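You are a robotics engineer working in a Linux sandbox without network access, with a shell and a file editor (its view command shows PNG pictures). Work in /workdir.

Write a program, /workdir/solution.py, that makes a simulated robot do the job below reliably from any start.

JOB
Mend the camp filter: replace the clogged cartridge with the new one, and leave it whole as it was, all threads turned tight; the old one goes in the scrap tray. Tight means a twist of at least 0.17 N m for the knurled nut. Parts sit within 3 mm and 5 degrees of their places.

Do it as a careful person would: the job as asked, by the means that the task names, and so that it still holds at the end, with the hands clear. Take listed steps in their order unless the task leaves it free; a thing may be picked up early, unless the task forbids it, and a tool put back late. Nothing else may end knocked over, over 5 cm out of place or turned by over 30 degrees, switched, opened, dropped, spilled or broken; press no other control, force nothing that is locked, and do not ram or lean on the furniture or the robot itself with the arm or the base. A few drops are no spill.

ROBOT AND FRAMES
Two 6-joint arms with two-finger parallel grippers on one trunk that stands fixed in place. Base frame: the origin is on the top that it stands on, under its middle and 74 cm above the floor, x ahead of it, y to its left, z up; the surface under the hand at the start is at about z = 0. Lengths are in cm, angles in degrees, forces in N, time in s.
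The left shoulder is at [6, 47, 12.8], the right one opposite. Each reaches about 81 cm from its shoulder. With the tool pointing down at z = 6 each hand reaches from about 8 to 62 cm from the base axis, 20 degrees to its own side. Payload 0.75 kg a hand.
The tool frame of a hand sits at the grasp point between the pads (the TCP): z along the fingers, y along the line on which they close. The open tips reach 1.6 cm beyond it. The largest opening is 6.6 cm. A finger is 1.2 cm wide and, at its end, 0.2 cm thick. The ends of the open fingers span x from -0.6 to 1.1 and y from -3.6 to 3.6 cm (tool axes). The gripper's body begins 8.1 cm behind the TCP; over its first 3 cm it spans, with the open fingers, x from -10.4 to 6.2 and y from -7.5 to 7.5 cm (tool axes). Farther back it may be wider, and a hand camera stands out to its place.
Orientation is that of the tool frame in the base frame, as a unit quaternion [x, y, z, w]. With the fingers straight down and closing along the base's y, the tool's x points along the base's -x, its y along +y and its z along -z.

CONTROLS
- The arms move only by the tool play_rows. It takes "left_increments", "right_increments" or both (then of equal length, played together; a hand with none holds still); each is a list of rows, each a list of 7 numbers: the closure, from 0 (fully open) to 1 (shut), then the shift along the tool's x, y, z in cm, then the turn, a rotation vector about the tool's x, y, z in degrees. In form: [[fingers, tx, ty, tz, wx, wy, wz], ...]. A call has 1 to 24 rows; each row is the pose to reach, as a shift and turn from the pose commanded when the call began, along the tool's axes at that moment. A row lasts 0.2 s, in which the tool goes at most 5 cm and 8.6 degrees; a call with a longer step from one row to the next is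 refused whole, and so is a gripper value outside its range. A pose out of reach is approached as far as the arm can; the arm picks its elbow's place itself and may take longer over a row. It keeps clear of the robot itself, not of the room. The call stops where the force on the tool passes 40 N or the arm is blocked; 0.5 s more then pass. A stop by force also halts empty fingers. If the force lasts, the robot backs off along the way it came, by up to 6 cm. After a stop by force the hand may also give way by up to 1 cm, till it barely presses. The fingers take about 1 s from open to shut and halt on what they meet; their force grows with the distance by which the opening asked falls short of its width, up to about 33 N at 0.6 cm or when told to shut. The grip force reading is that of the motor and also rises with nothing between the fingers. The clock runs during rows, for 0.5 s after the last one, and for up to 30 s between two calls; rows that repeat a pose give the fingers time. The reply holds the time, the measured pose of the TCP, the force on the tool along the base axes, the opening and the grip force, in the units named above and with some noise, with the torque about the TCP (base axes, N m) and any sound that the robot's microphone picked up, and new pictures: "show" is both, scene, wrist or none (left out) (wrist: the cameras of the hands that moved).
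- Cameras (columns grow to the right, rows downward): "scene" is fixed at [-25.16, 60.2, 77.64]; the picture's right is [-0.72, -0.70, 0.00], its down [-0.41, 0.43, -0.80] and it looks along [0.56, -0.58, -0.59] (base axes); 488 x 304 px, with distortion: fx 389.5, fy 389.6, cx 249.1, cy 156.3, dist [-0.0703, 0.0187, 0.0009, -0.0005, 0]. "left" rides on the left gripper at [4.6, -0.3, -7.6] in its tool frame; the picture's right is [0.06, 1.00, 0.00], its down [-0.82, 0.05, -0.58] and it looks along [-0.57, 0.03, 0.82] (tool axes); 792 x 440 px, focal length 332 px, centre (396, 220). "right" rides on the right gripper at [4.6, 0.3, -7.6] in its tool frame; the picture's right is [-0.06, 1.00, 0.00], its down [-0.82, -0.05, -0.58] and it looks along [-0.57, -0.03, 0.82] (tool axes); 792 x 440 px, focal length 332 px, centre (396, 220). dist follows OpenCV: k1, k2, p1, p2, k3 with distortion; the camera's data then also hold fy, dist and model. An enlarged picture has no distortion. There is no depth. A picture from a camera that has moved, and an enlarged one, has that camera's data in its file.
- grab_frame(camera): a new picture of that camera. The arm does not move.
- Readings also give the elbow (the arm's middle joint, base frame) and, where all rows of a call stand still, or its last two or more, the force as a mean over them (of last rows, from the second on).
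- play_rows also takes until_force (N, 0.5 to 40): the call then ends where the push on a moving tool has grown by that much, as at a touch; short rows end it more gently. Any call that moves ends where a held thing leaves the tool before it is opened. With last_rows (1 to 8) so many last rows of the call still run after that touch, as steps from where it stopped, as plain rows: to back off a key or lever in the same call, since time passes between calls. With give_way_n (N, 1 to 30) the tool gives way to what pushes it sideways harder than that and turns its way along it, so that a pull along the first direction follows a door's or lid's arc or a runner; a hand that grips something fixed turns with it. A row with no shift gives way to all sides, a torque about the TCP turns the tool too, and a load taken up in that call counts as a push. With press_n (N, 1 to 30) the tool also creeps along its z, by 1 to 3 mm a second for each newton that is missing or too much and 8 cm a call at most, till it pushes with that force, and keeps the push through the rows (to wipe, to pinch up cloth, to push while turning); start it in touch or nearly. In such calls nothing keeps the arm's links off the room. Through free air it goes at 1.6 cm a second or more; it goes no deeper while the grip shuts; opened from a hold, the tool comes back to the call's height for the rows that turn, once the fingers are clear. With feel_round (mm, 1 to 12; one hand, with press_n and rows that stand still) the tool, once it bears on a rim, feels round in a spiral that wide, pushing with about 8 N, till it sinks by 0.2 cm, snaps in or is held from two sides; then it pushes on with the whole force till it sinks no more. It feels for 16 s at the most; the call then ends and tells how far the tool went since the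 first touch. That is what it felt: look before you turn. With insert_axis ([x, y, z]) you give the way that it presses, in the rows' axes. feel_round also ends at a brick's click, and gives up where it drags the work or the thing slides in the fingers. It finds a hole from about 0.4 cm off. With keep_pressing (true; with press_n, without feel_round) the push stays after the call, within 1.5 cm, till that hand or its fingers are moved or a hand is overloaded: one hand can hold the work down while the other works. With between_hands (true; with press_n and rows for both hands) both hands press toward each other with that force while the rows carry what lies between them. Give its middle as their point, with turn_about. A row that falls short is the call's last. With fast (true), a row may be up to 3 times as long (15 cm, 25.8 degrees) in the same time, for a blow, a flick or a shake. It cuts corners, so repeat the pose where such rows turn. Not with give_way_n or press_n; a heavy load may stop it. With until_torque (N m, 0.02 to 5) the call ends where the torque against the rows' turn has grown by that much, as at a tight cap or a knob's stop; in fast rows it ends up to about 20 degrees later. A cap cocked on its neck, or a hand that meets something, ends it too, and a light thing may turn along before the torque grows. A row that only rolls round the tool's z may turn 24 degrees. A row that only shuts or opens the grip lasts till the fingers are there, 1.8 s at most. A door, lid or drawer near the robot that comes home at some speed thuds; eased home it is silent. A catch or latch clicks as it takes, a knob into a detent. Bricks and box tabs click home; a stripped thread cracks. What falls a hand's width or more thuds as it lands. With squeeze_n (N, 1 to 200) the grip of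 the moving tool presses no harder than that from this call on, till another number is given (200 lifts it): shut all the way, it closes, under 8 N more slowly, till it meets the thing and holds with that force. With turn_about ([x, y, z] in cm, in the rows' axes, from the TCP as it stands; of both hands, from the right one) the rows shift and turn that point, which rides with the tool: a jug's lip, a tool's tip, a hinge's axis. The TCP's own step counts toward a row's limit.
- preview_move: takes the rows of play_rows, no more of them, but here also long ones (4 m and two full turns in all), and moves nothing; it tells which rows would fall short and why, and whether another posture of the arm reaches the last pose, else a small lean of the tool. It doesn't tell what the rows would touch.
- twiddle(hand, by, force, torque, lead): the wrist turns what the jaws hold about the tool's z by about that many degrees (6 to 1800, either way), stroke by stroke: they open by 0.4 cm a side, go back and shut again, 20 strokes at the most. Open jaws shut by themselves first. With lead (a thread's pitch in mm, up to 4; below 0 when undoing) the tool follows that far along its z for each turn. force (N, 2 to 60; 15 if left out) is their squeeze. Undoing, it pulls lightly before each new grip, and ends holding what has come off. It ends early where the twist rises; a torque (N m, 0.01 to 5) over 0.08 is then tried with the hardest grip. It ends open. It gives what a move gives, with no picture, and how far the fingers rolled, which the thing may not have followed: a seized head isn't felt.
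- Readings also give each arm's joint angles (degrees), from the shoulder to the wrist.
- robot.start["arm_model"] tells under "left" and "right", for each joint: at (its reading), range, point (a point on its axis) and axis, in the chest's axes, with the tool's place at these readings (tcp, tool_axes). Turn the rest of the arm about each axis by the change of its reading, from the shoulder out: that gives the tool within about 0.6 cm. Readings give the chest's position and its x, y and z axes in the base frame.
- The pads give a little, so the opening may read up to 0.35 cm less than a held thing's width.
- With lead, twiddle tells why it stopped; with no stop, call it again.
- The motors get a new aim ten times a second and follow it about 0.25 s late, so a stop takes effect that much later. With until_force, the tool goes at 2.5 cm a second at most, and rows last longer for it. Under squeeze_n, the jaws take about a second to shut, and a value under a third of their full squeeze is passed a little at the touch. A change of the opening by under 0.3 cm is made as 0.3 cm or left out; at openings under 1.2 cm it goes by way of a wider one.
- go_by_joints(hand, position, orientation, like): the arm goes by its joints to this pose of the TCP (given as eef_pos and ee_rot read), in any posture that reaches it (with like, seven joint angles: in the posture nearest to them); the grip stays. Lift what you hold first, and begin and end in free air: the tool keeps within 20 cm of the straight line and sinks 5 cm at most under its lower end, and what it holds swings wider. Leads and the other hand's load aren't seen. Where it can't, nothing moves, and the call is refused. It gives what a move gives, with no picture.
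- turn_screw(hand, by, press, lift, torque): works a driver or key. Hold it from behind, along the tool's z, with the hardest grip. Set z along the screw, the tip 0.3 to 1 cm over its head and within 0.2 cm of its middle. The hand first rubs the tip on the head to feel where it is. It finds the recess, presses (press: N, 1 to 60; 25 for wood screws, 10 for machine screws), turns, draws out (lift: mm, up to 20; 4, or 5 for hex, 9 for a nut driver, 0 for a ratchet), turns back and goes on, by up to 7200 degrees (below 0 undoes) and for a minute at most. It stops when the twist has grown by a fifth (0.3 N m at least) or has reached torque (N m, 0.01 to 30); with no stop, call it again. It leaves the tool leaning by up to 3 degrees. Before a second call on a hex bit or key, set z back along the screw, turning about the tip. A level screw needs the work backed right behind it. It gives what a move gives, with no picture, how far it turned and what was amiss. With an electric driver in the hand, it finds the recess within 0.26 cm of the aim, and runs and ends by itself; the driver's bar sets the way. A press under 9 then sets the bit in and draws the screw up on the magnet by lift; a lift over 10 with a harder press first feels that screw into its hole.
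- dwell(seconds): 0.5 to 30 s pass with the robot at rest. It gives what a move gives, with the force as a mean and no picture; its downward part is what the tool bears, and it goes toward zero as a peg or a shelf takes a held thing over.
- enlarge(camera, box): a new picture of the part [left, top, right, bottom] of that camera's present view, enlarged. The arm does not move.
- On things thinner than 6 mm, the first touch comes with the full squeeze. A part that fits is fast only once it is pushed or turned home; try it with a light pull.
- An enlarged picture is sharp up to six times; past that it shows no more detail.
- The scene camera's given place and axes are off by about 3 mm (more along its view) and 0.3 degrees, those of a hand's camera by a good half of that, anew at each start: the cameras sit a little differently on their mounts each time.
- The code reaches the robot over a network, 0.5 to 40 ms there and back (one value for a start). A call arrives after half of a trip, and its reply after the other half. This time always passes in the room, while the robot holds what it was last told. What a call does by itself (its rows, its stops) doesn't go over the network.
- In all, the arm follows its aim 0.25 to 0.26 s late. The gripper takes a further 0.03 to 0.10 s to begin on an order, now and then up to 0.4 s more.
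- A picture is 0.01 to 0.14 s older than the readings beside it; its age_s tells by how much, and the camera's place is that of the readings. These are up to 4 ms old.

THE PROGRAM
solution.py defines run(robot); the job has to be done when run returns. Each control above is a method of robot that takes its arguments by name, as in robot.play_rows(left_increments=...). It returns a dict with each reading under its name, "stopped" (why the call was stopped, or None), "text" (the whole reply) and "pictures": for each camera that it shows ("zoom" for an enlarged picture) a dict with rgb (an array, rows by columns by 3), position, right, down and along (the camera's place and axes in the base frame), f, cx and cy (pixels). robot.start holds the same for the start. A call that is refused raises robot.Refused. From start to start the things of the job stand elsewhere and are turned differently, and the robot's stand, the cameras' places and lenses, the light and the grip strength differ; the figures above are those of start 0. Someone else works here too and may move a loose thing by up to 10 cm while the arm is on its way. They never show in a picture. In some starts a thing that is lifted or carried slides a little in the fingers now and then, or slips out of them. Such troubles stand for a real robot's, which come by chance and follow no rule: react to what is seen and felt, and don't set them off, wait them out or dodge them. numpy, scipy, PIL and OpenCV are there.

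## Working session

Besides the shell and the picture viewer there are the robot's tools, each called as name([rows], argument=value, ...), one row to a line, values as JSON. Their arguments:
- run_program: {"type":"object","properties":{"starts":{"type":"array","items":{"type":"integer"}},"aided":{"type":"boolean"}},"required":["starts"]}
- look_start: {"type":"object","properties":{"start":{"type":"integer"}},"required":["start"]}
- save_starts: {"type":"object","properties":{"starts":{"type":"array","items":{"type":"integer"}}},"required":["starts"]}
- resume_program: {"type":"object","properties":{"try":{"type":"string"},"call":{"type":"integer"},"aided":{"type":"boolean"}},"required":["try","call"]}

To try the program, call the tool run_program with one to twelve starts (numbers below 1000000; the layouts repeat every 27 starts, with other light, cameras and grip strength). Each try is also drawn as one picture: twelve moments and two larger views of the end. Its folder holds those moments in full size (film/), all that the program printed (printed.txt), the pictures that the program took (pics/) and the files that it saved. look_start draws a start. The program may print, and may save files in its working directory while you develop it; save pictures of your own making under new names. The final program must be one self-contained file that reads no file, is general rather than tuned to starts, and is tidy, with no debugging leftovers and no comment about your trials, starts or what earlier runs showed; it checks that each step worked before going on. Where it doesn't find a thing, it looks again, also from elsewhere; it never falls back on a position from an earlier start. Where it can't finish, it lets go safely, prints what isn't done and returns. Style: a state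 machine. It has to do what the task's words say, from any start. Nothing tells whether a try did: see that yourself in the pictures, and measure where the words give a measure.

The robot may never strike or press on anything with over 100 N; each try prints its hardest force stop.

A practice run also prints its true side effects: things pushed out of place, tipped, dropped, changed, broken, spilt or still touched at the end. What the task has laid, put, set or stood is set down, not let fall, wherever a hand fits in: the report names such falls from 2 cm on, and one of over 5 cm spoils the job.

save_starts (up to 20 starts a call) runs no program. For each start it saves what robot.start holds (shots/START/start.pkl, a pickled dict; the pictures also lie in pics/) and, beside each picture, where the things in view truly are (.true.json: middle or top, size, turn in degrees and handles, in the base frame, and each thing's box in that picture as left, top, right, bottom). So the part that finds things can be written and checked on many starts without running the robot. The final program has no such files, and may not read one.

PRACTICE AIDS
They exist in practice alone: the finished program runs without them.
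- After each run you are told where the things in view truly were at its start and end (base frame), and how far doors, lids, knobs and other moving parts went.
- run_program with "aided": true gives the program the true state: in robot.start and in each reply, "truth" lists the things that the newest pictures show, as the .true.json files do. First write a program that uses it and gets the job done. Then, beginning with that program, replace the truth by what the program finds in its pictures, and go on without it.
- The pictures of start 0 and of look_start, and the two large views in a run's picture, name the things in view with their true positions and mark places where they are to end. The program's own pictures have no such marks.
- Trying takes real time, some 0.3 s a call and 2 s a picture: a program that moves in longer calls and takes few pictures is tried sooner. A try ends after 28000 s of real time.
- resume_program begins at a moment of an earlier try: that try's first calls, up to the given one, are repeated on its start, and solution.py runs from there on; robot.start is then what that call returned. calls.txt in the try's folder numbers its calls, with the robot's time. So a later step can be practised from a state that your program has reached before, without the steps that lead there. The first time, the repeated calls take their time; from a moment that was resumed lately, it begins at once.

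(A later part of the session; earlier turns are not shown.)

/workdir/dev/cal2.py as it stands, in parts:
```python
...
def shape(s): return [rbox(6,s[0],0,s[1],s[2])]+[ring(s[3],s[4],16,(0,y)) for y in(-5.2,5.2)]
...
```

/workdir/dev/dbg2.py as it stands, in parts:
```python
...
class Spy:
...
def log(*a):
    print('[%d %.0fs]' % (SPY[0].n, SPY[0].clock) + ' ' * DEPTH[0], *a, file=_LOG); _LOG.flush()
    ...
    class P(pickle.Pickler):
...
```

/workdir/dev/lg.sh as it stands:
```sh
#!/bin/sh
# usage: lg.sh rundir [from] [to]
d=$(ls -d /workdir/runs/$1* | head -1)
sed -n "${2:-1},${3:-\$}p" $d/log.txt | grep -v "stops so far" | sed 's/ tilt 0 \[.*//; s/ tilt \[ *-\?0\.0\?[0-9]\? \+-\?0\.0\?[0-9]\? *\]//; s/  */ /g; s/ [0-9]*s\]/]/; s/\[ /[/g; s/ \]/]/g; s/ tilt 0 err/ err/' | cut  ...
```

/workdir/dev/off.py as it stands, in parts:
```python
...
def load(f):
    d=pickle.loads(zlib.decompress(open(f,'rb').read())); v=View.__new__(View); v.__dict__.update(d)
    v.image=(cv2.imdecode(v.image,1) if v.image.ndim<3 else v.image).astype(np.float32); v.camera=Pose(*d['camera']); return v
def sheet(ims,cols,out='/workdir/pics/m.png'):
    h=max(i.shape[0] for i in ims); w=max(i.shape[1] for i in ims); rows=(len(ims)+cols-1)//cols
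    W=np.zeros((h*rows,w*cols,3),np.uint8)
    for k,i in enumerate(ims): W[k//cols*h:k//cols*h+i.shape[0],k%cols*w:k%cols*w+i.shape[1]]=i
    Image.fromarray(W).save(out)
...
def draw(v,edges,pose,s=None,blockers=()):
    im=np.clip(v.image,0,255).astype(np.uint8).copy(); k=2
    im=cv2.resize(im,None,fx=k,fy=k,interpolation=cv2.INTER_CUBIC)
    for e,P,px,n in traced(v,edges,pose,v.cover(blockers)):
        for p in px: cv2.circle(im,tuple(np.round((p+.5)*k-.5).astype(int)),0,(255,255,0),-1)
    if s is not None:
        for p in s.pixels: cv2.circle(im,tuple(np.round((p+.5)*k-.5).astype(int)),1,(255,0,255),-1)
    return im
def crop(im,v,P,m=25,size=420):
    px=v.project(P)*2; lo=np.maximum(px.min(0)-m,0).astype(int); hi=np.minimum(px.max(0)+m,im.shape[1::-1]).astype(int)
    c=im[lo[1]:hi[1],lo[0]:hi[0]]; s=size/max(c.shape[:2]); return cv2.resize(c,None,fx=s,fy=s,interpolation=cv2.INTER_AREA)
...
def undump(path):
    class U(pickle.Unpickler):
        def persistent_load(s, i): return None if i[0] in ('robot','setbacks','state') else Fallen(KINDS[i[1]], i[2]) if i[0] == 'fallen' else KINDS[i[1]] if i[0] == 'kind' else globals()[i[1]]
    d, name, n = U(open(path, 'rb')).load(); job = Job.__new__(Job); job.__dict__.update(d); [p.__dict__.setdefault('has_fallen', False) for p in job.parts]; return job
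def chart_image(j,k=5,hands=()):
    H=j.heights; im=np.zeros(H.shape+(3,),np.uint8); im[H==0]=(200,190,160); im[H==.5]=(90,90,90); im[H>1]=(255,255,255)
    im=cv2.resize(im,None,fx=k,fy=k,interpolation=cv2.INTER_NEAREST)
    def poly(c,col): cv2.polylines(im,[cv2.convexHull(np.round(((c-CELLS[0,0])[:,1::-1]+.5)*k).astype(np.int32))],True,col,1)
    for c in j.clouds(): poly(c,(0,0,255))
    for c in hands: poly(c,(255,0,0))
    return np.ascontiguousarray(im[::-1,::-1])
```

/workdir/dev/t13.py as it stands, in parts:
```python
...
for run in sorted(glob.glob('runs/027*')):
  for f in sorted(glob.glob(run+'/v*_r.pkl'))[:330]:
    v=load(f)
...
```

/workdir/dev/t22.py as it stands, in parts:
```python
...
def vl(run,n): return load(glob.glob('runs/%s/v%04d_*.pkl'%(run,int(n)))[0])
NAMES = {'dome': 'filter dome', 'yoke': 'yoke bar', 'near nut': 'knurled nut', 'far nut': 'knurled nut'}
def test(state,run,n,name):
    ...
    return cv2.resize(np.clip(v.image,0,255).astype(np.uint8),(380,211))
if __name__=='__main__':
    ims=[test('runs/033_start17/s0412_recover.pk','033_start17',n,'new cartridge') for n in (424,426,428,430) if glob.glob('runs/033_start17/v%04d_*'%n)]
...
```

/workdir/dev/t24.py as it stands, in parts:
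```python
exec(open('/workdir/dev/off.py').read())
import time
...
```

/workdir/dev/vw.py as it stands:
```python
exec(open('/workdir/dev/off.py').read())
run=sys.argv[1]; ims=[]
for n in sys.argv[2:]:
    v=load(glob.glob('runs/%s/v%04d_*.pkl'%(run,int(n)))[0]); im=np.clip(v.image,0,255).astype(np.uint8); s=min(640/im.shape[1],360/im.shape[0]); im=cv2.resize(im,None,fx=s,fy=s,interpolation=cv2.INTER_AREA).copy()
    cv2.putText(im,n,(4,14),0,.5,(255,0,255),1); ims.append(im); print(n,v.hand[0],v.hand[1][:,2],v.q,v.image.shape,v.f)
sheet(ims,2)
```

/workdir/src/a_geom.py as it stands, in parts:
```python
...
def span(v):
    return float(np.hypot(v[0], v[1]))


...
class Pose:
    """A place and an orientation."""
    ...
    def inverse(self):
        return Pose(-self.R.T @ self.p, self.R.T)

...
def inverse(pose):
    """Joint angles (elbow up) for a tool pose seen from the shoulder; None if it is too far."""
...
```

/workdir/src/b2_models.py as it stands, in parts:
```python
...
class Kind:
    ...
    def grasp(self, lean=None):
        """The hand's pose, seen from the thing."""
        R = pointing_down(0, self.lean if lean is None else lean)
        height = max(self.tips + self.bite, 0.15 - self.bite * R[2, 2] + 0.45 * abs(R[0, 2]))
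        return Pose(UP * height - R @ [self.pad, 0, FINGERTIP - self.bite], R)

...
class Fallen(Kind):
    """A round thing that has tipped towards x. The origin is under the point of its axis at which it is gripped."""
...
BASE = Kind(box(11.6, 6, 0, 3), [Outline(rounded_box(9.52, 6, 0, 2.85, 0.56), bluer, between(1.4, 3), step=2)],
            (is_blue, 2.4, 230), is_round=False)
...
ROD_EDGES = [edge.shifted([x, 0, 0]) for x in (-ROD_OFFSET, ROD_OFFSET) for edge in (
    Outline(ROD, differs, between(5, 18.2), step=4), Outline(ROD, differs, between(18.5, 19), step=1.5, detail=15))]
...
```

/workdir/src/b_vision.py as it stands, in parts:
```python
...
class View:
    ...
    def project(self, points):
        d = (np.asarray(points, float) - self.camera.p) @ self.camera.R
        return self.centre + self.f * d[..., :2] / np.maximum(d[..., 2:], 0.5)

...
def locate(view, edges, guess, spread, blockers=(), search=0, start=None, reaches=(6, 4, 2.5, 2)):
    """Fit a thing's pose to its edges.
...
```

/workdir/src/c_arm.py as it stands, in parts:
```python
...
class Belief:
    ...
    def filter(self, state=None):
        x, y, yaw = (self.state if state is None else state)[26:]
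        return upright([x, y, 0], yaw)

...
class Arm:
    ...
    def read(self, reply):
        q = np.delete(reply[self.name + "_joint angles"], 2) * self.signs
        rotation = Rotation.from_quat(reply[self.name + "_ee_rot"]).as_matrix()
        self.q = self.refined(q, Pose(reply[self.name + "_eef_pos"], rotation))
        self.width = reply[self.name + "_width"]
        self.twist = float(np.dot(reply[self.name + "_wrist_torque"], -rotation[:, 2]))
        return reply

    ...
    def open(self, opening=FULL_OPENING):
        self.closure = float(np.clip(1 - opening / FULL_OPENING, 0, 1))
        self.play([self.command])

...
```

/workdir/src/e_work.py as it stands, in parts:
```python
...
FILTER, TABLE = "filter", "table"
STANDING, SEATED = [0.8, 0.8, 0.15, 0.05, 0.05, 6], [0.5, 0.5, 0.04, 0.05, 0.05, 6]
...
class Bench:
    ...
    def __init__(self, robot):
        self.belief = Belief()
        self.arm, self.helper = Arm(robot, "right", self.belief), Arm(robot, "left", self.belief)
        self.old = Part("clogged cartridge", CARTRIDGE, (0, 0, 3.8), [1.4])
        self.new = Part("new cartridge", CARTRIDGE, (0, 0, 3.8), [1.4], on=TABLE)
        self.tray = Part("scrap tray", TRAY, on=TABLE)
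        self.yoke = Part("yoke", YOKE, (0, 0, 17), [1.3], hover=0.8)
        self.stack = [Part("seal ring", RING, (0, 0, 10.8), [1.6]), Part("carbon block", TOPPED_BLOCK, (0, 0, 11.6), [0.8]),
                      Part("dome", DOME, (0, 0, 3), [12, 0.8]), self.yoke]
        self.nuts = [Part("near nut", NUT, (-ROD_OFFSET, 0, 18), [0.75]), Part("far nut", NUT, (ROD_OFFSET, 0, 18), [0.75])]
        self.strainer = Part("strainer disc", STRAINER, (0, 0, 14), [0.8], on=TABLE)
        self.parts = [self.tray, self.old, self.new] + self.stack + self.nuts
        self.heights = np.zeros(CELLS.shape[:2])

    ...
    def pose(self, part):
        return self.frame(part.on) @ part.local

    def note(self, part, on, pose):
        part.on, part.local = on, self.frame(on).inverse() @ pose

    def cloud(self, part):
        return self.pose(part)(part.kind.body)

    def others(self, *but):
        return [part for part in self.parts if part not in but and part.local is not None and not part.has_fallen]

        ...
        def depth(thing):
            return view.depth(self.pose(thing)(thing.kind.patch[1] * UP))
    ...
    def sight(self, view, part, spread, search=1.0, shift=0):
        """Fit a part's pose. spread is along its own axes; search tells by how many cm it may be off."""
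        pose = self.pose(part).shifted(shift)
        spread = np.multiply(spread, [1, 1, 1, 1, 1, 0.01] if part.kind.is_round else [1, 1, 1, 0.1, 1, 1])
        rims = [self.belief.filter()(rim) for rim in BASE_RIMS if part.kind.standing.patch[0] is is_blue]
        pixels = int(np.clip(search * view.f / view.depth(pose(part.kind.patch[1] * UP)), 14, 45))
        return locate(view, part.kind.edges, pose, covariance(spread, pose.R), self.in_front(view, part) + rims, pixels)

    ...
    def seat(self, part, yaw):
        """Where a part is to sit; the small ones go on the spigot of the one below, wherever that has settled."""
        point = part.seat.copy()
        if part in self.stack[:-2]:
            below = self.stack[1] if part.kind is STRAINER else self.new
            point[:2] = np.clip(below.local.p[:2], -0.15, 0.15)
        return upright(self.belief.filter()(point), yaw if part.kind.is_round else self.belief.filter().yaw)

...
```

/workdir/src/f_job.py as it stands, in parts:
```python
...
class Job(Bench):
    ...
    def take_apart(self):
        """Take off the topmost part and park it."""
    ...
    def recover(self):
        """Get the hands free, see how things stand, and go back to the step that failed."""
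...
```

View /workdir/pics/m1.png

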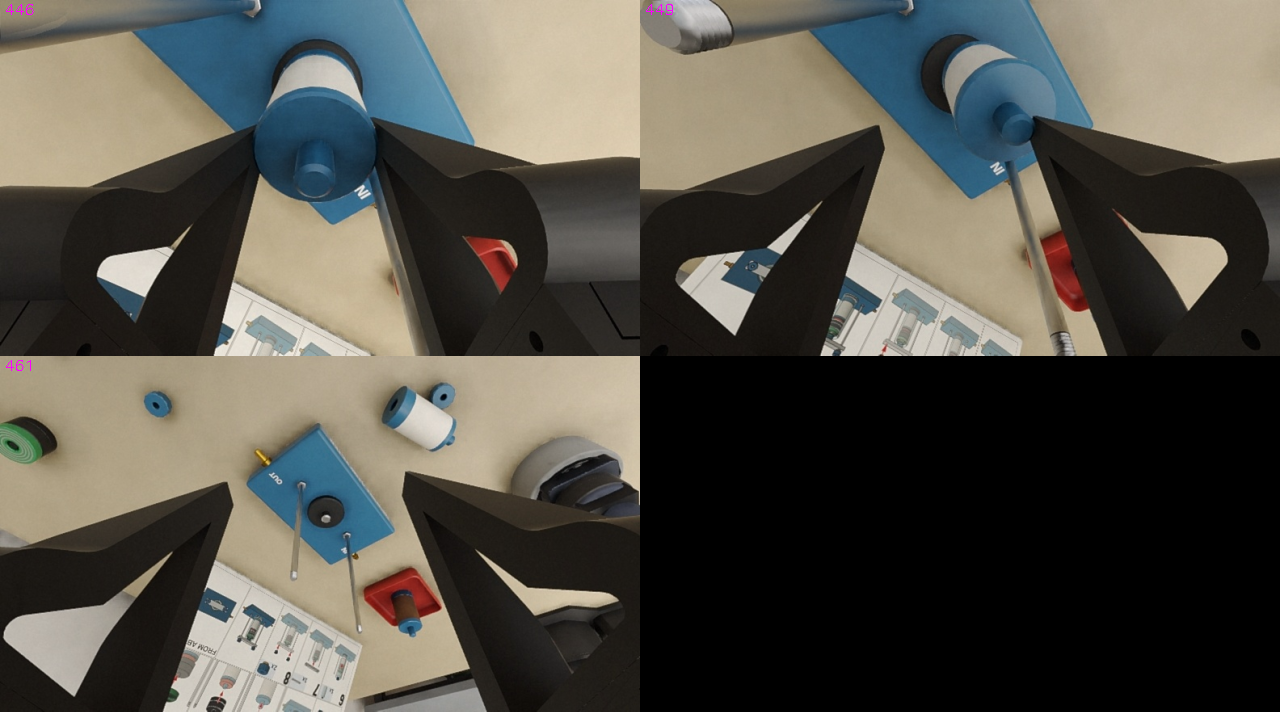

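View /workdir/pics/m.png

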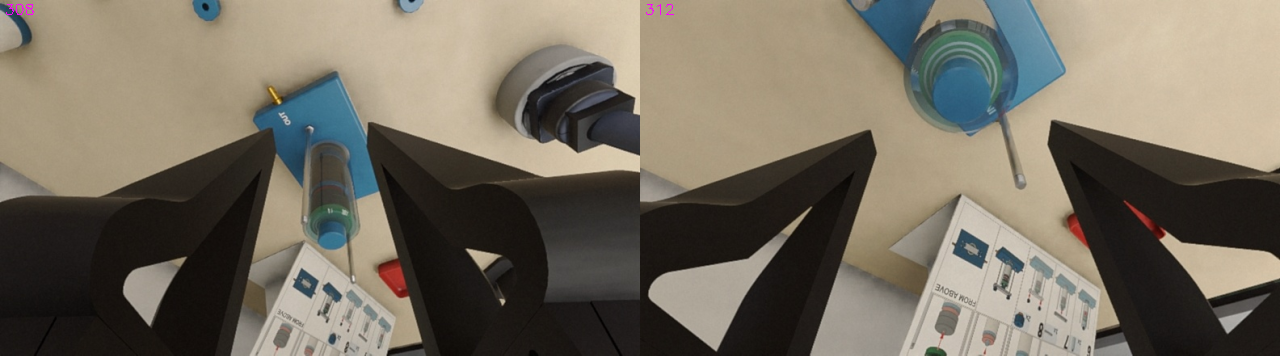

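```bash
cd /workdir; cat > dev/t25.py <<'E'
exec(open('/workdir/dev/off.py').read())
from multiprocessing import Pool
def do(run):
    out=[]; st=sorted(glob.glob(run+'/s*take_apart.pk'))
    if not st: return out
    job=undump(st[0])
    for f in sorted(glob.glob(run+'/v*_r.pkl')):
        d=pickle.loads(zlib.decompress(open(f,'rb').read()))
        if span(d['hand'][0]-np.r_[d['filter'][:2],0])>2.5 or any(o[0]=='right' for o in d['parts'].values()): continue
        v=load(f); job.belief.state[26:]=v.filter
        if any(v.parts[n.name][0]=='filter' for n in job.nuts): continue
        for p in job.parts: o=v.parts[p.name]; job.note(p,o[0] if o[0] in (FILTER,TABLE) else TABLE,Pose(*o[1:]))
        pile=[job.old if job.old.on==FILTER else job.new]+job.stack; on=[p for p in pile if p.on==FILTER]
        if pile[:len(on)]!=on: continue
        for tag,p in (('present',on[-1] if on else None),('absent',pile[len(on)] if len(on)<len(pile) else None)):
            if p is None: continue
            keep=p.on,p.local; p.on,p.local=FILTER,Pose(p.seat)
            over=v.hand[0][2]-(p.seat[2]+p.kind.grasp().p[2]+p.kind.clear)
            s=job.sight(v,p,SEATED); q=job.belief.filter().inverse()@s.pose
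            out.append((p.name.split()[-1],tag,over,s.matched,s.share,span(q.p-p.seat),f[5:-6])); p.on,p.local=keep
    return out
if __name__=='__main__':
    R=sum(Pool(8).map(do,sorted(glob.glob('runs/033_*')+glob.glob('runs/038_*'))),[])
    for name in 'cartridge ring block dome yoke'.split():
        for tag in ('present','absent'):
            r=[x for x in R if x[0]==name and x[1]==tag and x[2]>(-0.5 if tag=='present' else -6)]
            if not r: continue
            sh=np.array([x[4] for x in r]); r.sort(key=lambda x:x[4]*(1 if tag=='present' else -1))
            print(name,tag,len(r),np.percentile(sh,[0,5,50,95,100]),[('%.1f %d %.2f %.2f'%x[2:6],x[6]) for x in r[:3]])
E
nproc; time python3 dev/t25.py
```

```text
2
cartridge present 46 [0.35 0.65 0.79 0.84 0.86] [('1.0 34 0.35 1.35', '038_start16/v0449'), ('3.5 55 0.43 0.15', '038_start2/v0394'), ('0.1 64 0.63 0.11', '033_start15/v0435')]
cartridge absent 1 [0.71 0.71 0.71 0.71 0.71] [('2.9 60 0.71 0.10', '038_start5/v0446')]
ring present 43 [0.   0.96 1.   1.   1.  ] [('6.5 0 0.00 0.00', '038_start20/v0332'), ('0.4 108 0.93 0.12', '033_start19/v0483'), ('0.4 113 0.96 0.05', '033_start10/v0334')]
ring absent 70 [0.   0.   0.   0.   0.99] [('2.8 106 0.99 0.16', '038_start2/v0394'), ('-3.9 1 0.01 0.16', '033_start19/v0365'), ('-3.9 1 0.01 0.03', '033_start25/v0346')]
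block present 48 [0.26 0.3  0.88 0.94 0.94] [('4.8 38 0.26 0.12', '038_start26/v0351'), ('0.4 84 0.28 0.11', '038_start21/v0360'), ('0.2 87 0.29 0.12', '038_start21/v0378')]
block absent 67 [0.02 0.03 0.06 0.08 0.88] [('3.1 232 0.88 0.07', '038_start20/v0332'), ('-4.9 31 0.08 0.07', '038_start26/v0406'), ('-4.8 31 0.08 0.10', '038_start16/v0345')]
dome present 42 [0.58 0.6  0.75 0.85 0.89] [('0.1 93 0.58 0.14', '033_start15/v0557'), ('0.3 86 0.59 0.04', '038_start2/v0286'), ('0.3 86 0.60 0.14', '038_start20/v0672')]
dome absent 73 [0.06 0.08 0.12 0.63 0.76] [('3.1 82 0.76 0.10', '038_start2/v0316'), ('3.1 72 0.72 0.04', '038_start11/v0290'), ('3.1 67 0.67 0.16', '038_start26/v0351')]
yoke present 39 [0.7  0.82 0.92 0.95 0.96] [('0.0 175 0.70 0.11', '038_start20/v0723'), ('0.6 173 0.72 0.21', '038_start20/v0257'), ('0.6 200 0.83 0.05', '038_start4/v0260')]
yoke absent 64 [0.08 0.09 0.13 0.18 0.28] [('-0.7 66 0.28 1.16', '033_start17/v0284'), ('-6.0 78 0.19 0.17', '033_start23/v0294'), ('-5.9 92 0.19 0.11', '038_start26/v0325')]
real	0m19.998s
user	0m37.564s
sys	0m1.593s
```

```bash
cd /workdir; cat > dev/at.sh <<'E'
#!/bin/sh
# usage: at.sh run pattern before after [nth]
n=$(grep -n "$2" /workdir/runs/$1/log.txt | sed -n "${5:-1}p" | cut -d: -f1); /workdir/dev/lg.sh $1/ $((n-$3)) $((n+$4)) | grep -v "free_hand\|ROBOT: play_rows None" | cut -c1-135
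E
chmod +x dev/at.sh; dev/at.sh 038_start5 "TROUBLE the right arm" 26 2; echo; dev/at.sh 038_start5 "TROUBLE the right arm" 12 22 2; echo; dev/at.sh 038_start11 "TROUBLE the filter is not" 7 8
```

```text
sed: can't read /workdir/runs/038_start5/calls.txt/log.txt: Not a directory
sed: can't read /workdir/runs/038_start5/calls.txt/log.txt: Not a directory
sed: can't read /workdir/runs/038_start11/calls.txt/log.txt: Not a directory
```

```bash
cd /workdir; sed -i 's|^d=.*|d=/workdir/runs/$1|' dev/lg.sh; sed -i 's|\$1/ |$1 |' dev/at.sh; dev/at.sh 038_start5 "TROUBLE the right arm" 26 2; echo; dev/at.sh 038_start5 "TROUBLE the right arm" 12 22 2; echo; dev/at.sh 038_start11 "TROUBLE the filter is not" 7 8
```

```text
[729] settled [0.05 -0.02 0.02] [0.12 -0.11 0.11]
[730] shut 2.22 19.5 F [3.1, 1.5, 8.4]
[732] sees far nut True 111/0.85 [0.02 0.04 2.22] tilt [0.23 0.12] true [32.6, -32.9, 1.9] err [-0.18 -0.12 0.01]
[733] start_nut far nut
[734] sees far nut True 99/0.76 [0.02 0.04 2.22] tilt [0.17 0.19] true [32.5, -33.0, 21.7] err [-0.14 -0.08 0.08]
[737] filter r True 162/0.93 F [36.37 -11.91] 85.4 err [-0.13 -0.11] -0.6
[737] sees far nut True 79/0.61 [0.01 0.04 2.2] tilt [-0.21 -0.21] true [36.9, -6.4, 21.7] err [-0.15 -0.07 -0.04]
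[737] line_up far nut 202.64 0.75 [0. 0. 0.]
[739] filter r True 172/0.92 F [36.38 -11.92] 85.5 err [-0.12 -0.12] -0.5
[739] sees far nut True 92/0.71 [0.01 0.04 2.21] tilt [-0.38 -0.39] true [36.9, -6.4, 20.3] err [-0.1 -0.11 -0.01]
[741] settled [-0.02 -0.05 0.12] [0.02 -0.36 -0.06]
[742] filter r True 168/0.91 F [36.38 -11.93] 85.5 err [-0.12 -0.13] -0.5
[742] sees far nut True 87/0.67 [0.01 0.04 2.2] tilt [-0.68 -0.48] true [36.8, -6.6, 20.1] tilt 1 err [-0.09 -0.11 -0.]
[748] nod 0.94 -> 0.57 z 20.86 F [-9.9, -14.2, -2.3]
[749] roll 70 q6 -82.1 lag 0.7 twist 0.11 2.22 F [-0.1, -2.2, 12.2]
[751] nod -0.50 -> -0.51 z 21.39 F [6.3, 6.7, -1.4]
[752] nod -0.60 -> -0.60 z 21.99 F [-1.5, -3.2, -9.0]
[753] roll -70 q6 -151.4 lag -0.5 twist -0.06 2.19 F [0.9, 1.9, -3.2]
[753] line_up far nut 202.64 0.75 [-0. -0.19 0.]
[755] filter r True 162/0.91 F [36.39 -11.92] 85.6 err [-0.11 -0.12] -0.4
[755] inspect far nut [-0.07 0.08 2.11] [-0.14 0. -0.99] true [36.7, -6.9, 20.2] tilt 5 err [-0.1 -0.07 0.11]
[756] settled [0.05 0.03 -0.06] [0.72 -0.57 0.15]
[757] filter r True 151/0.93 F [36.39 -11.92] 85.7 err [-0.11 -0.12] -0.3
[757] sees far nut True 100/0.79 [-0.06 0.08 2.1] tilt [-0.95 -1.31] true [36.9, -6.8, 19.9] tilt 2 err [-0.06 -0.08 0.07]
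[757] inspect far nut [-0.06 0.08 2.1] [-0.14 0. -0.99] true [36.9, -6.8, 19.9] tilt 2 err [-0.06 -0.08 0.07]
[758] ROBOT: play_rows stopped in row 4 (right hand): the force on the tool passed its limit at 40 N (the readings are from after the s
[758] !! TROUBLE the right arm was stopped: stopped in row 4 (right hand): the force on the tool passed its limit at 40 N (the readings
[758] == STATE recover 20:51:25

[791] sees far nut True 100/0.76 [0.12 0.07 2.15] tilt [-0.11 0.06] true [21.3, -10.1, 1.8] err [-0.21 0.04 0.04]
[792] start_nut far nut
[793] sees far nut True 92/0.70 [0.13 0.06 2.15] true [21.3, -10.1, 21.7] err [-0.2 -0.03 0.11]
[796] filter r True 158/0.92 F [36.27 -11.93] 84.8 err [-0.13 -0.13] -1.2
[796] sees far nut True 87/0.67 [0.09 0.06 2.18] tilt [-0.33 -0.33] true [37.0, -6.5, 21.6] err [-0.17 -0.16 -0.05]
[796] line_up far nut 202.53 0.75 [0. 0. 0.]
[798] filter r True 169/0.92 F [36.27 -11.94] 84.9 err [-0.13 -0.14] -1.1
[798] sees far nut True 90/0.69 [0.09 0.06 2.17] tilt [-0.31 -0.29] true [36.9, -6.5, 20.3] err [-0.09 -0.13 -0.01]
[799] settled [0.03 0.03 0.05] [0.05 0.08 -0.02]
[800] filter r True 169/0.92 F [36.28 -11.95] 84.9 err [-0.12 -0.15] -1.1
[800] sees far nut True 95/0.73 [0.09 0.06 2.17] tilt [-0.26 -0.44] true [36.9, -6.5, 20.0] tilt 1 err [-0.15 -0.19 -0.02]
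[804] ROBOT: play_rows stopped in row 5 (right hand): the force on the tool passed its limit at 40 N (the readings are from after the s
[804] !! TROUBLE the right arm was stopped: stopped in row 5 (right hand): the force on the tool passed its limit at 40 N (the readings
[804] == STATE recover 20:52:17
[813] view_filter
[815] filter r True 157/0.91 F [36.34 -11.94] 84.9 err [-0.06 -0.24] -1.1
[815] == STATE start_nuts 20:52:35
[818] filter r True 212/0.92 F [36.24 -11.9] 85.2 err [-0.16 -0.2] -0.8
[819] unscrew far nut
[821] filter r True 402/0.87 F [36.22 -11.93] 85.2 err [-0.18 -0.23] -0.8
[822] nod 0.45 -> 0.27 z 20.96 F [0.1, 1.9, 4.2]
[823] nod 0.37 -> 0.30 z 20.66 F [-2.6, -2.6, 1.6]
[824] settled [-0.01 -0.01 -0.16] [-0.38 0.49 0.03]
[825] shut 2.28 18.4 F [-5.8, -6.4, -0.5]
[826] roll -300 q6 -150.4 lag -0.6 twist -0.02 2.28 F [2.6, 3.8, 0.2]
[827] nod -0.50 -> -0.45 z 21.18 F [3.2, 3.2, -5.3]
[830] sees far nut True 99/0.74 [-0.09 0.04 1.98] tilt [-0.4 -0.16] true [36.8, -6.7, 21.9] tilt 1 err [-0.16 -0.18 0.08]
[830] start_nut far nut
[831] sees far nut True 97/0.72 [-0.09 0.04 1.98] tilt [-0.43 -0.2] true [36.8, -6.7, 21.9] tilt 1 err [-0.15 -0.15 0.09]
[834] filter r True 167/0.94 F [36.27 -11.96] 85.1 err [-0.13 -0.26] -0.9
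[834] sees far nut True 94/0.70 [-0.08 0.04 1.98] tilt [-0.06 -0.22] true [36.8, -6.5, 21.5] err [-0.11 -0.12 0.06]
[834] line_up far nut 202.69 0.75 [0. 0. 0.]
[836] filter r True 176/0.93 F [36.26 -11.96] 85.1 err [-0.14 -0.26] -0.9

[569] fit seal ring
[570] sees seal ring True 101/1.00 [0.18 0.11 1.75] tilt [0.18 0.03] true [39.3, -18.5, 21.3] err [0.23 -0.28 -0.07]
[573] filter r True 226/0.93 F [22.32 -4.9] 89.1 err [0.32 0.1] -0.9
[573] sees seal ring True 96/0.96 [0.19 0.11 1.73] tilt [-0.03 -0.22] true [22.0, -4.9, 14.7] err [0.38 0.03 -0.02]
[573] line_up seal ring 53.98 1.60 [0. 0. 0.]
[575] filter r False 119/0.50 F [22.32 -4.9] 89.1 err [0.32 0.1] -0.9
[575] filter r False 128/0.54 F [22.32 -4.9] 89.1 err [0.32 0.1] -0.9
[575] !! TROUBLE the filter is not where it was look_at_filter < line_up < fit < put_together
[575] == STATE recover 20:47:23
[583] set_down r seal ring [37.66 -16.43 0.] 4.00
[586] sees seal ring True 101/1.00 [0.18 0.11 1.75] tilt [-0.06 -0.12] true [37.5, -16.1, 3.9] err [0.28 -0.3 -0.07]
[588] nod 0.45 -> 0.36 z 1.73 F [-2.1, -1.6, 2.7]
[589] nod 0.45 -> 0.04 z 1.69 F [-3.9, -4.3, 8.3]
[593] sees seal ring True 120/1.00 [37.54 -16.62 0.04] true [37.3, -16.3, 0.4] err [0.24 -0.32 0.04]
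```

```bash
cd /workdir; python3 dev/vw.py 038_start5 739 742 757 800; dev/at.sh 038_start5 "TROUBLE the right arm" -22 44 2 | grep -v "filter r"; python3 - <<'E'
exec(open('/workdir/dev/off.py').read())
for n in (739,742,757,800):
    v=load(glob.glob('/workdir/runs/038_start5/v%04d_*.pkl'%n)[0]); print(n,[(k,t['centre'],t['tilt'],t['foot_top_z']) for k in ('yoke bar','knurled nut','filter base') for t in v.truth.get(k,[])])
E
```

```text
739 [36.77 -6.5  21.64] [ 0.  0. -1.] [  52.8    33.15   43.18    0.91  101.53 -151.58] (440, 792, 3) 332.2
742 [36.69 -6.69 21.45] [ 0.01  0.01 -1.  ] [  52.8    31.93   45.69    0.74   99.96 -151.26] (440, 792, 3) 332.2
757 [37.08 -6.67 21.15] [-0.11 -0.04 -0.99] [  50.88   41.91   28.6     5.13  113.44 -151.75] (440, 792, 3) 332.2
800 [36.62 -6.65 21.3 ] [-0.    0.01 -1.  ] [  52.66   32.18   45.54    1.43  100.06 -152.19] (440, 792, 3) 332.2
739 [('yoke bar', [36.6, -11.8, 17.5], 0, [17.0, 18.0]), ('knurled nut', [36.9, -6.4, 20.3], 0, [19.4, 21.1]), ('knurled nut', [36.1, -17.0, 19.4], 0, [18.5, 20.2]), ('filter base', [36.5, -11.8, 9.4], 0, [0.0, 18.7])]
742 [('yoke bar', [36.6, -11.8, 17.5], 0, [17.0, 18.0]), ('knurled nut', [36.8, -6.6, 20.1], 1, [19.2, 20.9]), ('knurled nut', [36.1, -17.0, 19.4], 0, [18.5, 20.2]), ('filter base', [36.5, -11.8, 9.4], 0, [0.0, 18.7])]
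757 [('yoke bar', [36.5, -11.7, 17.5], 0, [17.0, 18.0]), ('knurled nut', [36.9, -6.8, 19.9], 2, [19.0, 20.8]), ('knurled nut', [36.1, -17.0, 19.4], 0, [18.5, 20.2]), ('filter base', [36.5, -11.8, 9.4], 0, [0.0, 18.7])]
800 [('yoke bar', [36.5, -11.8, 17.5], 0, [17.0, 18.0]), ('knurled nut', [36.9, -6.5, 20.0], 1, [19.1, 20.9]), ('knurled nut', [36.1, -17.0, 19.4], 0, [18.5, 20.2]), ('filter base', [36.4, -11.8, 9.4], 0, [0.0, 18.7])]dev/at.sh: line 3: n--22: arithmetic syntax error in expression (error token is "22")
```

View /workdir/pics/m.png

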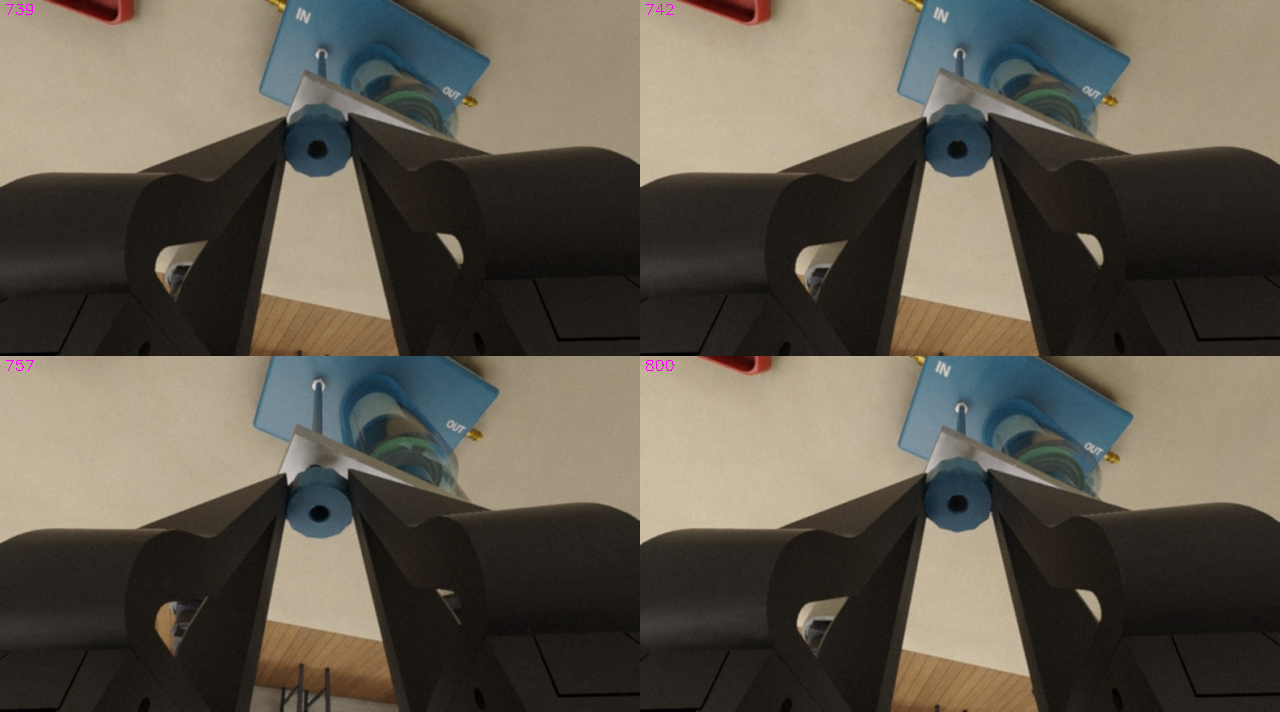

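```bash
cd /workdir; cat > dev/ff.py <<'E'
exec(open('/workdir/dev/off.py').read())
def setup(run,n):
    v=load(glob.glob('runs/%s/v%04d_*.pkl'%(run,int(n)))[0]); st=[f for f in sorted(glob.glob('runs/%s/s*.pk'%run)) if int(os.path.basename(f)[1:5])<=int(n)]
    job=undump(st[-1]); job.belief.state[26:]=v.filter
    for p in job.parts:
        if p.name in v.parts: o=v.parts[p.name]; job.note(p,o[0] if o[0] in (FILTER,TABLE) else TABLE,Pose(*o[1:]))
    return job,v
if __name__=='__main__':
  ims=[]
  for a in sys.argv[1:]:
    run,n,*what=a.split(':'); job,v=setup(run,n)
    if not what:
        bl=[job.cloud(p) for p in job.others(job.tray)]; F=job.belief.filter(); E=BASE.edges+ROD_EDGES; s=locate(v,E,F,[.1,.1,.1,.2,.2,.2],bl); print(a,s.matched,s.share)
        ims.append(cv2.resize(draw(v,E,s.pose,s,bl),(792,440),interpolation=cv2.INTER_AREA))
    else:
        p=next(p for p in job.parts if p.name==what[0].replace('_',' ')); kind=p.kind.standing if len(what)<2 else Fallen(p.kind.standing,float(what[1])); P=Pose(*v.parts[p.name][1:])
        s=locate(v,kind.edges,P,[.4,.4,.4,3,3,3],search=14); print(a,s.matched,s.share,[(t['centre'],t['tilt']) for t in v.truth.get({'dome':'filter dome','far nut':'knurled nut','near nut':'knurled nut'}.get(p.name,p.name),[])],P.p)
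        ims.append(crop(draw(v,kind.edges,s.pose,s),v,s.pose(kind.body),m=60,size=395))
  sheet(ims,2 if any(i.shape[1]>500 for i in ims) else 4)
E
python3 dev/ff.py 038_start11:575 038_start11:573; cp pics/m.png pics/m1.png; dev/at.sh 038_start0 "TROUBLE the far nut is not" 9 22 | grep -v "filter r"; dev/at.sh 038_start26 "TROUBLE the far nut is not" 9 0
```

```text
038_start11:575 270 0.9090909090909091
038_start11:573 225 0.9297520661157025
[234] nod 0.61 -> 0.04 z 1.72 F [-7.0, -11.6, 7.7]
[235] nod 0.88 -> -0.00 z 1.72 F [-6.9, -9.5, 9.8]
[236] nod 0.88 -> -0.01 z 1.73 F [-3.1, -3.6, 9.1]
[237] nod 0.89 -> 0.00 z 1.73 F [-7.4, -12.5, 9.1]
[242] settled [0.16 -0. 0.74] [2.1 4.44 0.24]
[243] shut 2.17 17.7 F [3.4, 2.5, -0.2]
[245] !! TROUBLE the far nut is not seen in the hand inspect < pick < put_right < take < recover
[245] == STATE recover 20:42:19
[254] set_down r far nut [40.72 -31.56 0.] 114.00
[258] inspect far nut [0.46 -0.11 4.1] [-0.78 -0.02 -0.62] true [39.9, -31.1, 5.0] tilt 176 err [0.34 0.79 -1.68]
[260] nod 0.45 -> 0.37 z 2.85 F [-2.7, 0.4, 4.2]
[261] nod 0.45 -> 0.43 z 2.41 F [-5.5, -0.2, 3.9]
[262] nod 0.45 -> 0.38 z 2.03 F [-1.8, -0.4, 3.9]
[263] nod 0.45 -> 0.21 z 1.82 F [-8.9, -0.5, 7.5]
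[264] nod 0.45 -> -0.01 z 1.82 F [-8.3, -0.9, 11.8]
[268] sees far nut False 43/0.36 [40.5 -31.59 0.] true [40.1, -32.6, 0.9] tilt 180 err [0.4 1.01 -0.05]
[268] !! TROUBLE the far nut did not stay where it was put set_down < park < recover
[268] == STATE recover 20:42:47
[278] view_filter
[280] == STATE take_apart 20:42:57
[280] take r yoke
[280] close_on r yoke 88.76 None
[284] sees yoke True 210/0.87 [-0.03 0.06 16.95] true [22.0, -10.1, 17.5] err [1.24 -0.06 -0.05] yaw err -0.2
[247] spot far nut True as 42 -102 [64.24 -40.64 0.03] true [65.1, -40.9, 0.9] tilt 180 err [-0.83 0.39 0.19]
[247] examine r far nut 
[250] spot far nut True as 0 179 [64.75 -40.86 -0.06] true [65.1, -40.9, 0.9] tilt 180 err [-0.35 0.04 -0.11]
[250] put_right r far nut
[250] close_on r far nut 5.99 15
[254] sees far nut True 109/0.71 [65.08 -40.97 -0.5] true [65.1, -40.9, 0.9] tilt 180 err [-0.02 -0.07 -0.55]
[256] sees far nut True 95/0.54 [65.13 -40.96 -0.61] true [65.1, -40.9, 0.9] tilt 180 err [0.03 -0.06 -0.66]
[257] settled [-0.03 -0.02 0.07] [-0.13 -0.02 0.15]
[258] shut 2.16 19.7 F [-19.4, -1.6, 0.6]
[260] !! TROUBLE the far nut is not seen in the hand inspect < pick < put_right < take < recover
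```

View /workdir/pics/m1.png

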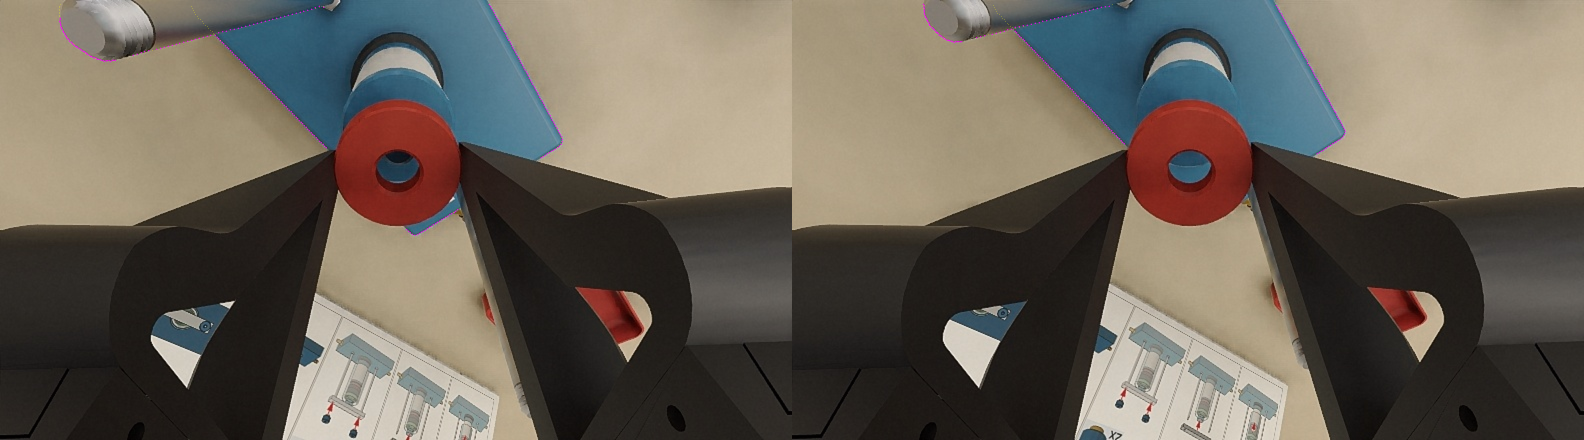

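```bash
cd /workdir; grep -h "spot.*nut\|examine.*nut\|close_on.*nut" runs/038_start0/log.txt | sed 's/  */ /g' | cut -c1-140 | head -24; cat > dev/t26.py <<'E'
exec(open('/workdir/dev/off.py').read())
ims=[]
for run in sorted(glob.glob('runs/038_start0')+glob.glob('runs/038_start26')+glob.glob('runs/038_start5')):
    L=open(run+'/log.txt').read().split('\n')
    for k,l in enumerate(L):
        if 'examine' in l and 'nut' in l:
            n=int(L[k+1].split()[0][1:]); v=load(glob.glob(run+'/v%04d_*'%n)[0]); T=min(v.truth['knurled nut'],key=lambda t:np.linalg.norm(v.project(np.array(t['centre']))-[396,220]))
            c=np.array(T['centre']); px=v.project(c); s=int(5*v.f/v.depth(c)); im=np.clip(v.image,0,255).astype(np.uint8)
            big=cv2.resize(cv2.getRectSubPix(im,(s,s),tuple(float(x) for x in px)),(300,300),interpolation=cv2.INTER_CUBIC); cv2.putText(big,'%s %d t%d'%(run[9:],n,T['tilt']),(4,14),0,.45,(255,0,255),1); ims.append(big); print(run,n,T['tilt'],s,v.f)
sheet(ims,5)
E
python3 dev/t26.py
```

```text
[221 307s] spot far nut True as 42 -56 [42.85 5.27 -0.07] true [41.9, 6.2, 0.9] tilt 180 err [ 0.88 -0.82 0.1 ]
[221 307s] examine r far nut 
[224 309s] spot far nut True as 0 51 [43. 5.41 -0.09] true [41.9, 6.2, 0.9] tilt 180 err [ 1.1 -0.79 -0.14]
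[224 309s] close_on r far nut 34.79 42
[646 835s] close_on r near nut -0.15 0.00
[674 869s] spot near nut True as 0 37 [ 39.66 -18.98 0.05] true [38.5, -18.6, 0.9] tilt 0 err [ 1.16 -0.38 -0. ]
[674 869s] examine r near nut 
[677 871s] spot near nut True as 0 37 [ 39.56 -19.03 0.19] true [38.5, -18.6, 0.9] tilt 0 err [ 1.06 -0.43 0.14]
[677 871s] close_on r near nut -0.16 0.00
[727 942s] close_on r far nut 21.73 0.00
[779 1020s] close_on r far nut -0.44 0.00
[833 1094s] close_on r far nut -0.29 0.00
[889 1172s] close_on r far nut -0.19 0.00
runs/038_start0 224 180 109 835.2
runs/038_start0 677 0 109 785.8
runs/038_start26 250 180 107 798.7
```

View /workdir/pics/m.png

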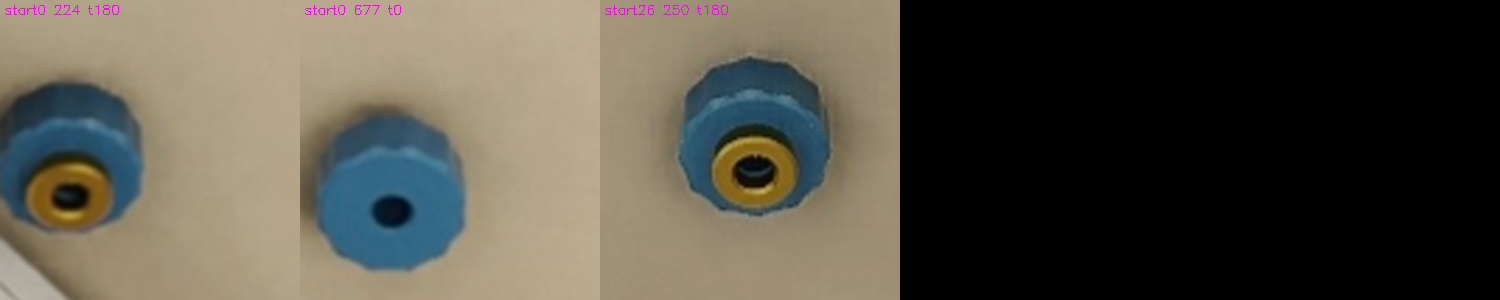

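```bash
cd /workdir; dev/at.sh 038_start4 "DROPPED dome" 0 34 | grep "spot\|examine" | head -12; dev/at.sh 038_start12 "TROUBLE the dome is not under" 7 0;  dev/at.sh 038_start14 "TROUBLE the right arm" 16 0; dev/at.sh 038_start2 "TROUBLE there is no room" 4 0; python3 - <<'E'
exec(open('/workdir/dev/off.py').read())
ims=[]
for r in ('4','12'):
    job=undump(sorted(glob.glob('/workdir/runs/038_start%s/s*recover.pk'%r))[0]); ims.append(chart_image(job,4))
sheet(ims,2,'/workdir/pics/m1.png')
E
```

```text
[310] spot dome False as 0 0 [50.18 -45.93 0.] true [61.8, -51.9, 2.9] tilt 90 err [-11.62 5.97 4.1]
[312] spot dome False as 0 0 [50.18 -45.93 0.] true [61.8, -51.9, 2.9] tilt 90 err [-11.62 5.97 4.1]
[314] spot dome False as 0 0 [50.18 -45.93 0.] true [61.8, -51.9, 2.9] tilt 90 err [-11.62 5.97 4.1]
[316] spot dome False as 0 0 [50.18 -45.93 0.] true [61.8, -51.9, 2.9] tilt 90 err [-11.62 5.97 4.1]
[318] spot dome False as 0 0 [50.18 -45.93 0.] true [61.8, -51.9, 2.9] tilt 90 err [-11.62 5.97 4.1]
[320] spot dome False as 0 0 [50.18 -45.93 0.] true [61.8, -51.9, 2.9] tilt 90 err [-11.62 5.97 4.1]
[322] spot dome False as 0 0 [50.18 -45.93 0.] true [61.8, -51.9, 2.9] tilt 90 err [-11.62 5.97 4.1]
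[324] spot dome False as 0 0 [50.18 -45.93 0.] true [61.8, -51.9, 2.9] tilt 90 err [-11.62 5.97 4.1]
[326] spot dome False as 0 0 [50.18 -45.93 0.] true [61.8, -51.9, 2.9] tilt 90 err [-11.62 5.97 4.1]
[328] spot dome False as 0 0 [50.18 -45.93 0.] true [61.8, -51.9, 2.9] tilt 90 err [-11.62 5.97 4.1]
[330] spot dome False as 0 0 [50.18 -45.93 0.] true [61.8, -51.9, 2.9] tilt 90 err [-11.62 5.97 4.1]
[332] spot dome False as 0 0 [50.18 -45.93 0.] true [61.8, -51.9, 2.9] tilt 90 err [-11.62 5.97 4.1]
[322] close_on r dome 32.15 15
[326] sees dome True 114/0.63 [62.85 -33. 0.07] true [60.3, -33.6, 3.0] tilt 90 err [0.84 -0.45 0.02]
[327] nod 0.41 -> 0.68 z 8.24 F [-19.9, -3.7, -3.0]
[328] nod -0.53 -> -0.48 z 8.72 F [8.0, 3.0, -6.2]
[329] nod 0.16 -> 0.21 z 8.51 F [-13.4, -3.3, 0.4]
[330] settled [-0.04 -0. 0.22] [-0.13 -0.47 0.06]
[332] sees dome False 14/0.09 [62.85 -33. 0.07] true [60.3, -33.6, 3.0] tilt 90 err [0.84 -0.45 0.02]
[332] !! TROUBLE the dome is not under the hand close_on < pick < put_right < take < recover
[282] spot dome False as 0 0 [41.97 -35.45 0.] true [21.8, -51.6, 3.0] tilt 90 err [20.17 16.15 4.]
[284] spot dome False as 0 0 [41.97 -35.45 0.] true [21.8, -51.6, 3.0] tilt 90 err [20.17 16.15 4.]
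[286] spot dome True as 90 -66 [22.03 -53.73 0.02] true [21.8, -51.6, 3.0] tilt 90 err [-0.58 -0.3 -0.03]
[286] examine r dome 
[289] spot dome True as 90 -65 [22.02 -53.84 -0.41] true [21.7, -51.6, 3.0] tilt 90 err [-0.51 -0.42 -0.46]
[289] put_right r dome
[289] close_on r dome -65.30 15
[293] sees dome True 121/0.65 [22.15 -53.9 0.03] true [21.7, -51.6, 2.9] tilt 90 err [-0.36 -0.47 0.08]
[294] settled [-0.02 0.04 0.] [0.11 -0.22 0.21]
[296] sees dome True 105/0.56 [22.17 -53.89 0.06] true [21.7, -51.6, 2.9] tilt 90 err [-0.34 -0.47 0.11]
[298] nod 2.91 -> -0.19 z 6.35 F [-2.7, -0.9, 3.7]
[299] nod 3.40 -> 0.11 z 6.24 F [0.2, 2.0, 8.6]
[300] nod 3.29 -> -0.55 z 6.79 F [3.8, -1.7, 10.1]
[301] ROBOT: play_rows stopped in row 16 (right hand): the force on the tool passed its limit at 46 N (the readings are from after the 
[301] !! TROUBLE the right arm was stopped: stopped in row 16 (right hand): the force on the tool passed its limit at 46 N (the reading
[628] spot dome True as 90 120 [20.71 -41.53 -0.04] true [20.3, -43.2, 3.0] tilt 90 err [1.42 -0.06 -0.09]
[628] examine r dome 
[631] spot dome True as 90 120 [20.76 -41.52 0.] true [20.3, -43.2, 3.0] tilt 90 err [1.47 -0.05 -0.05]
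[631] put_right r dome
[631] !! TROUBLE there is no room for the hand at the dome put_right < take < recover
```

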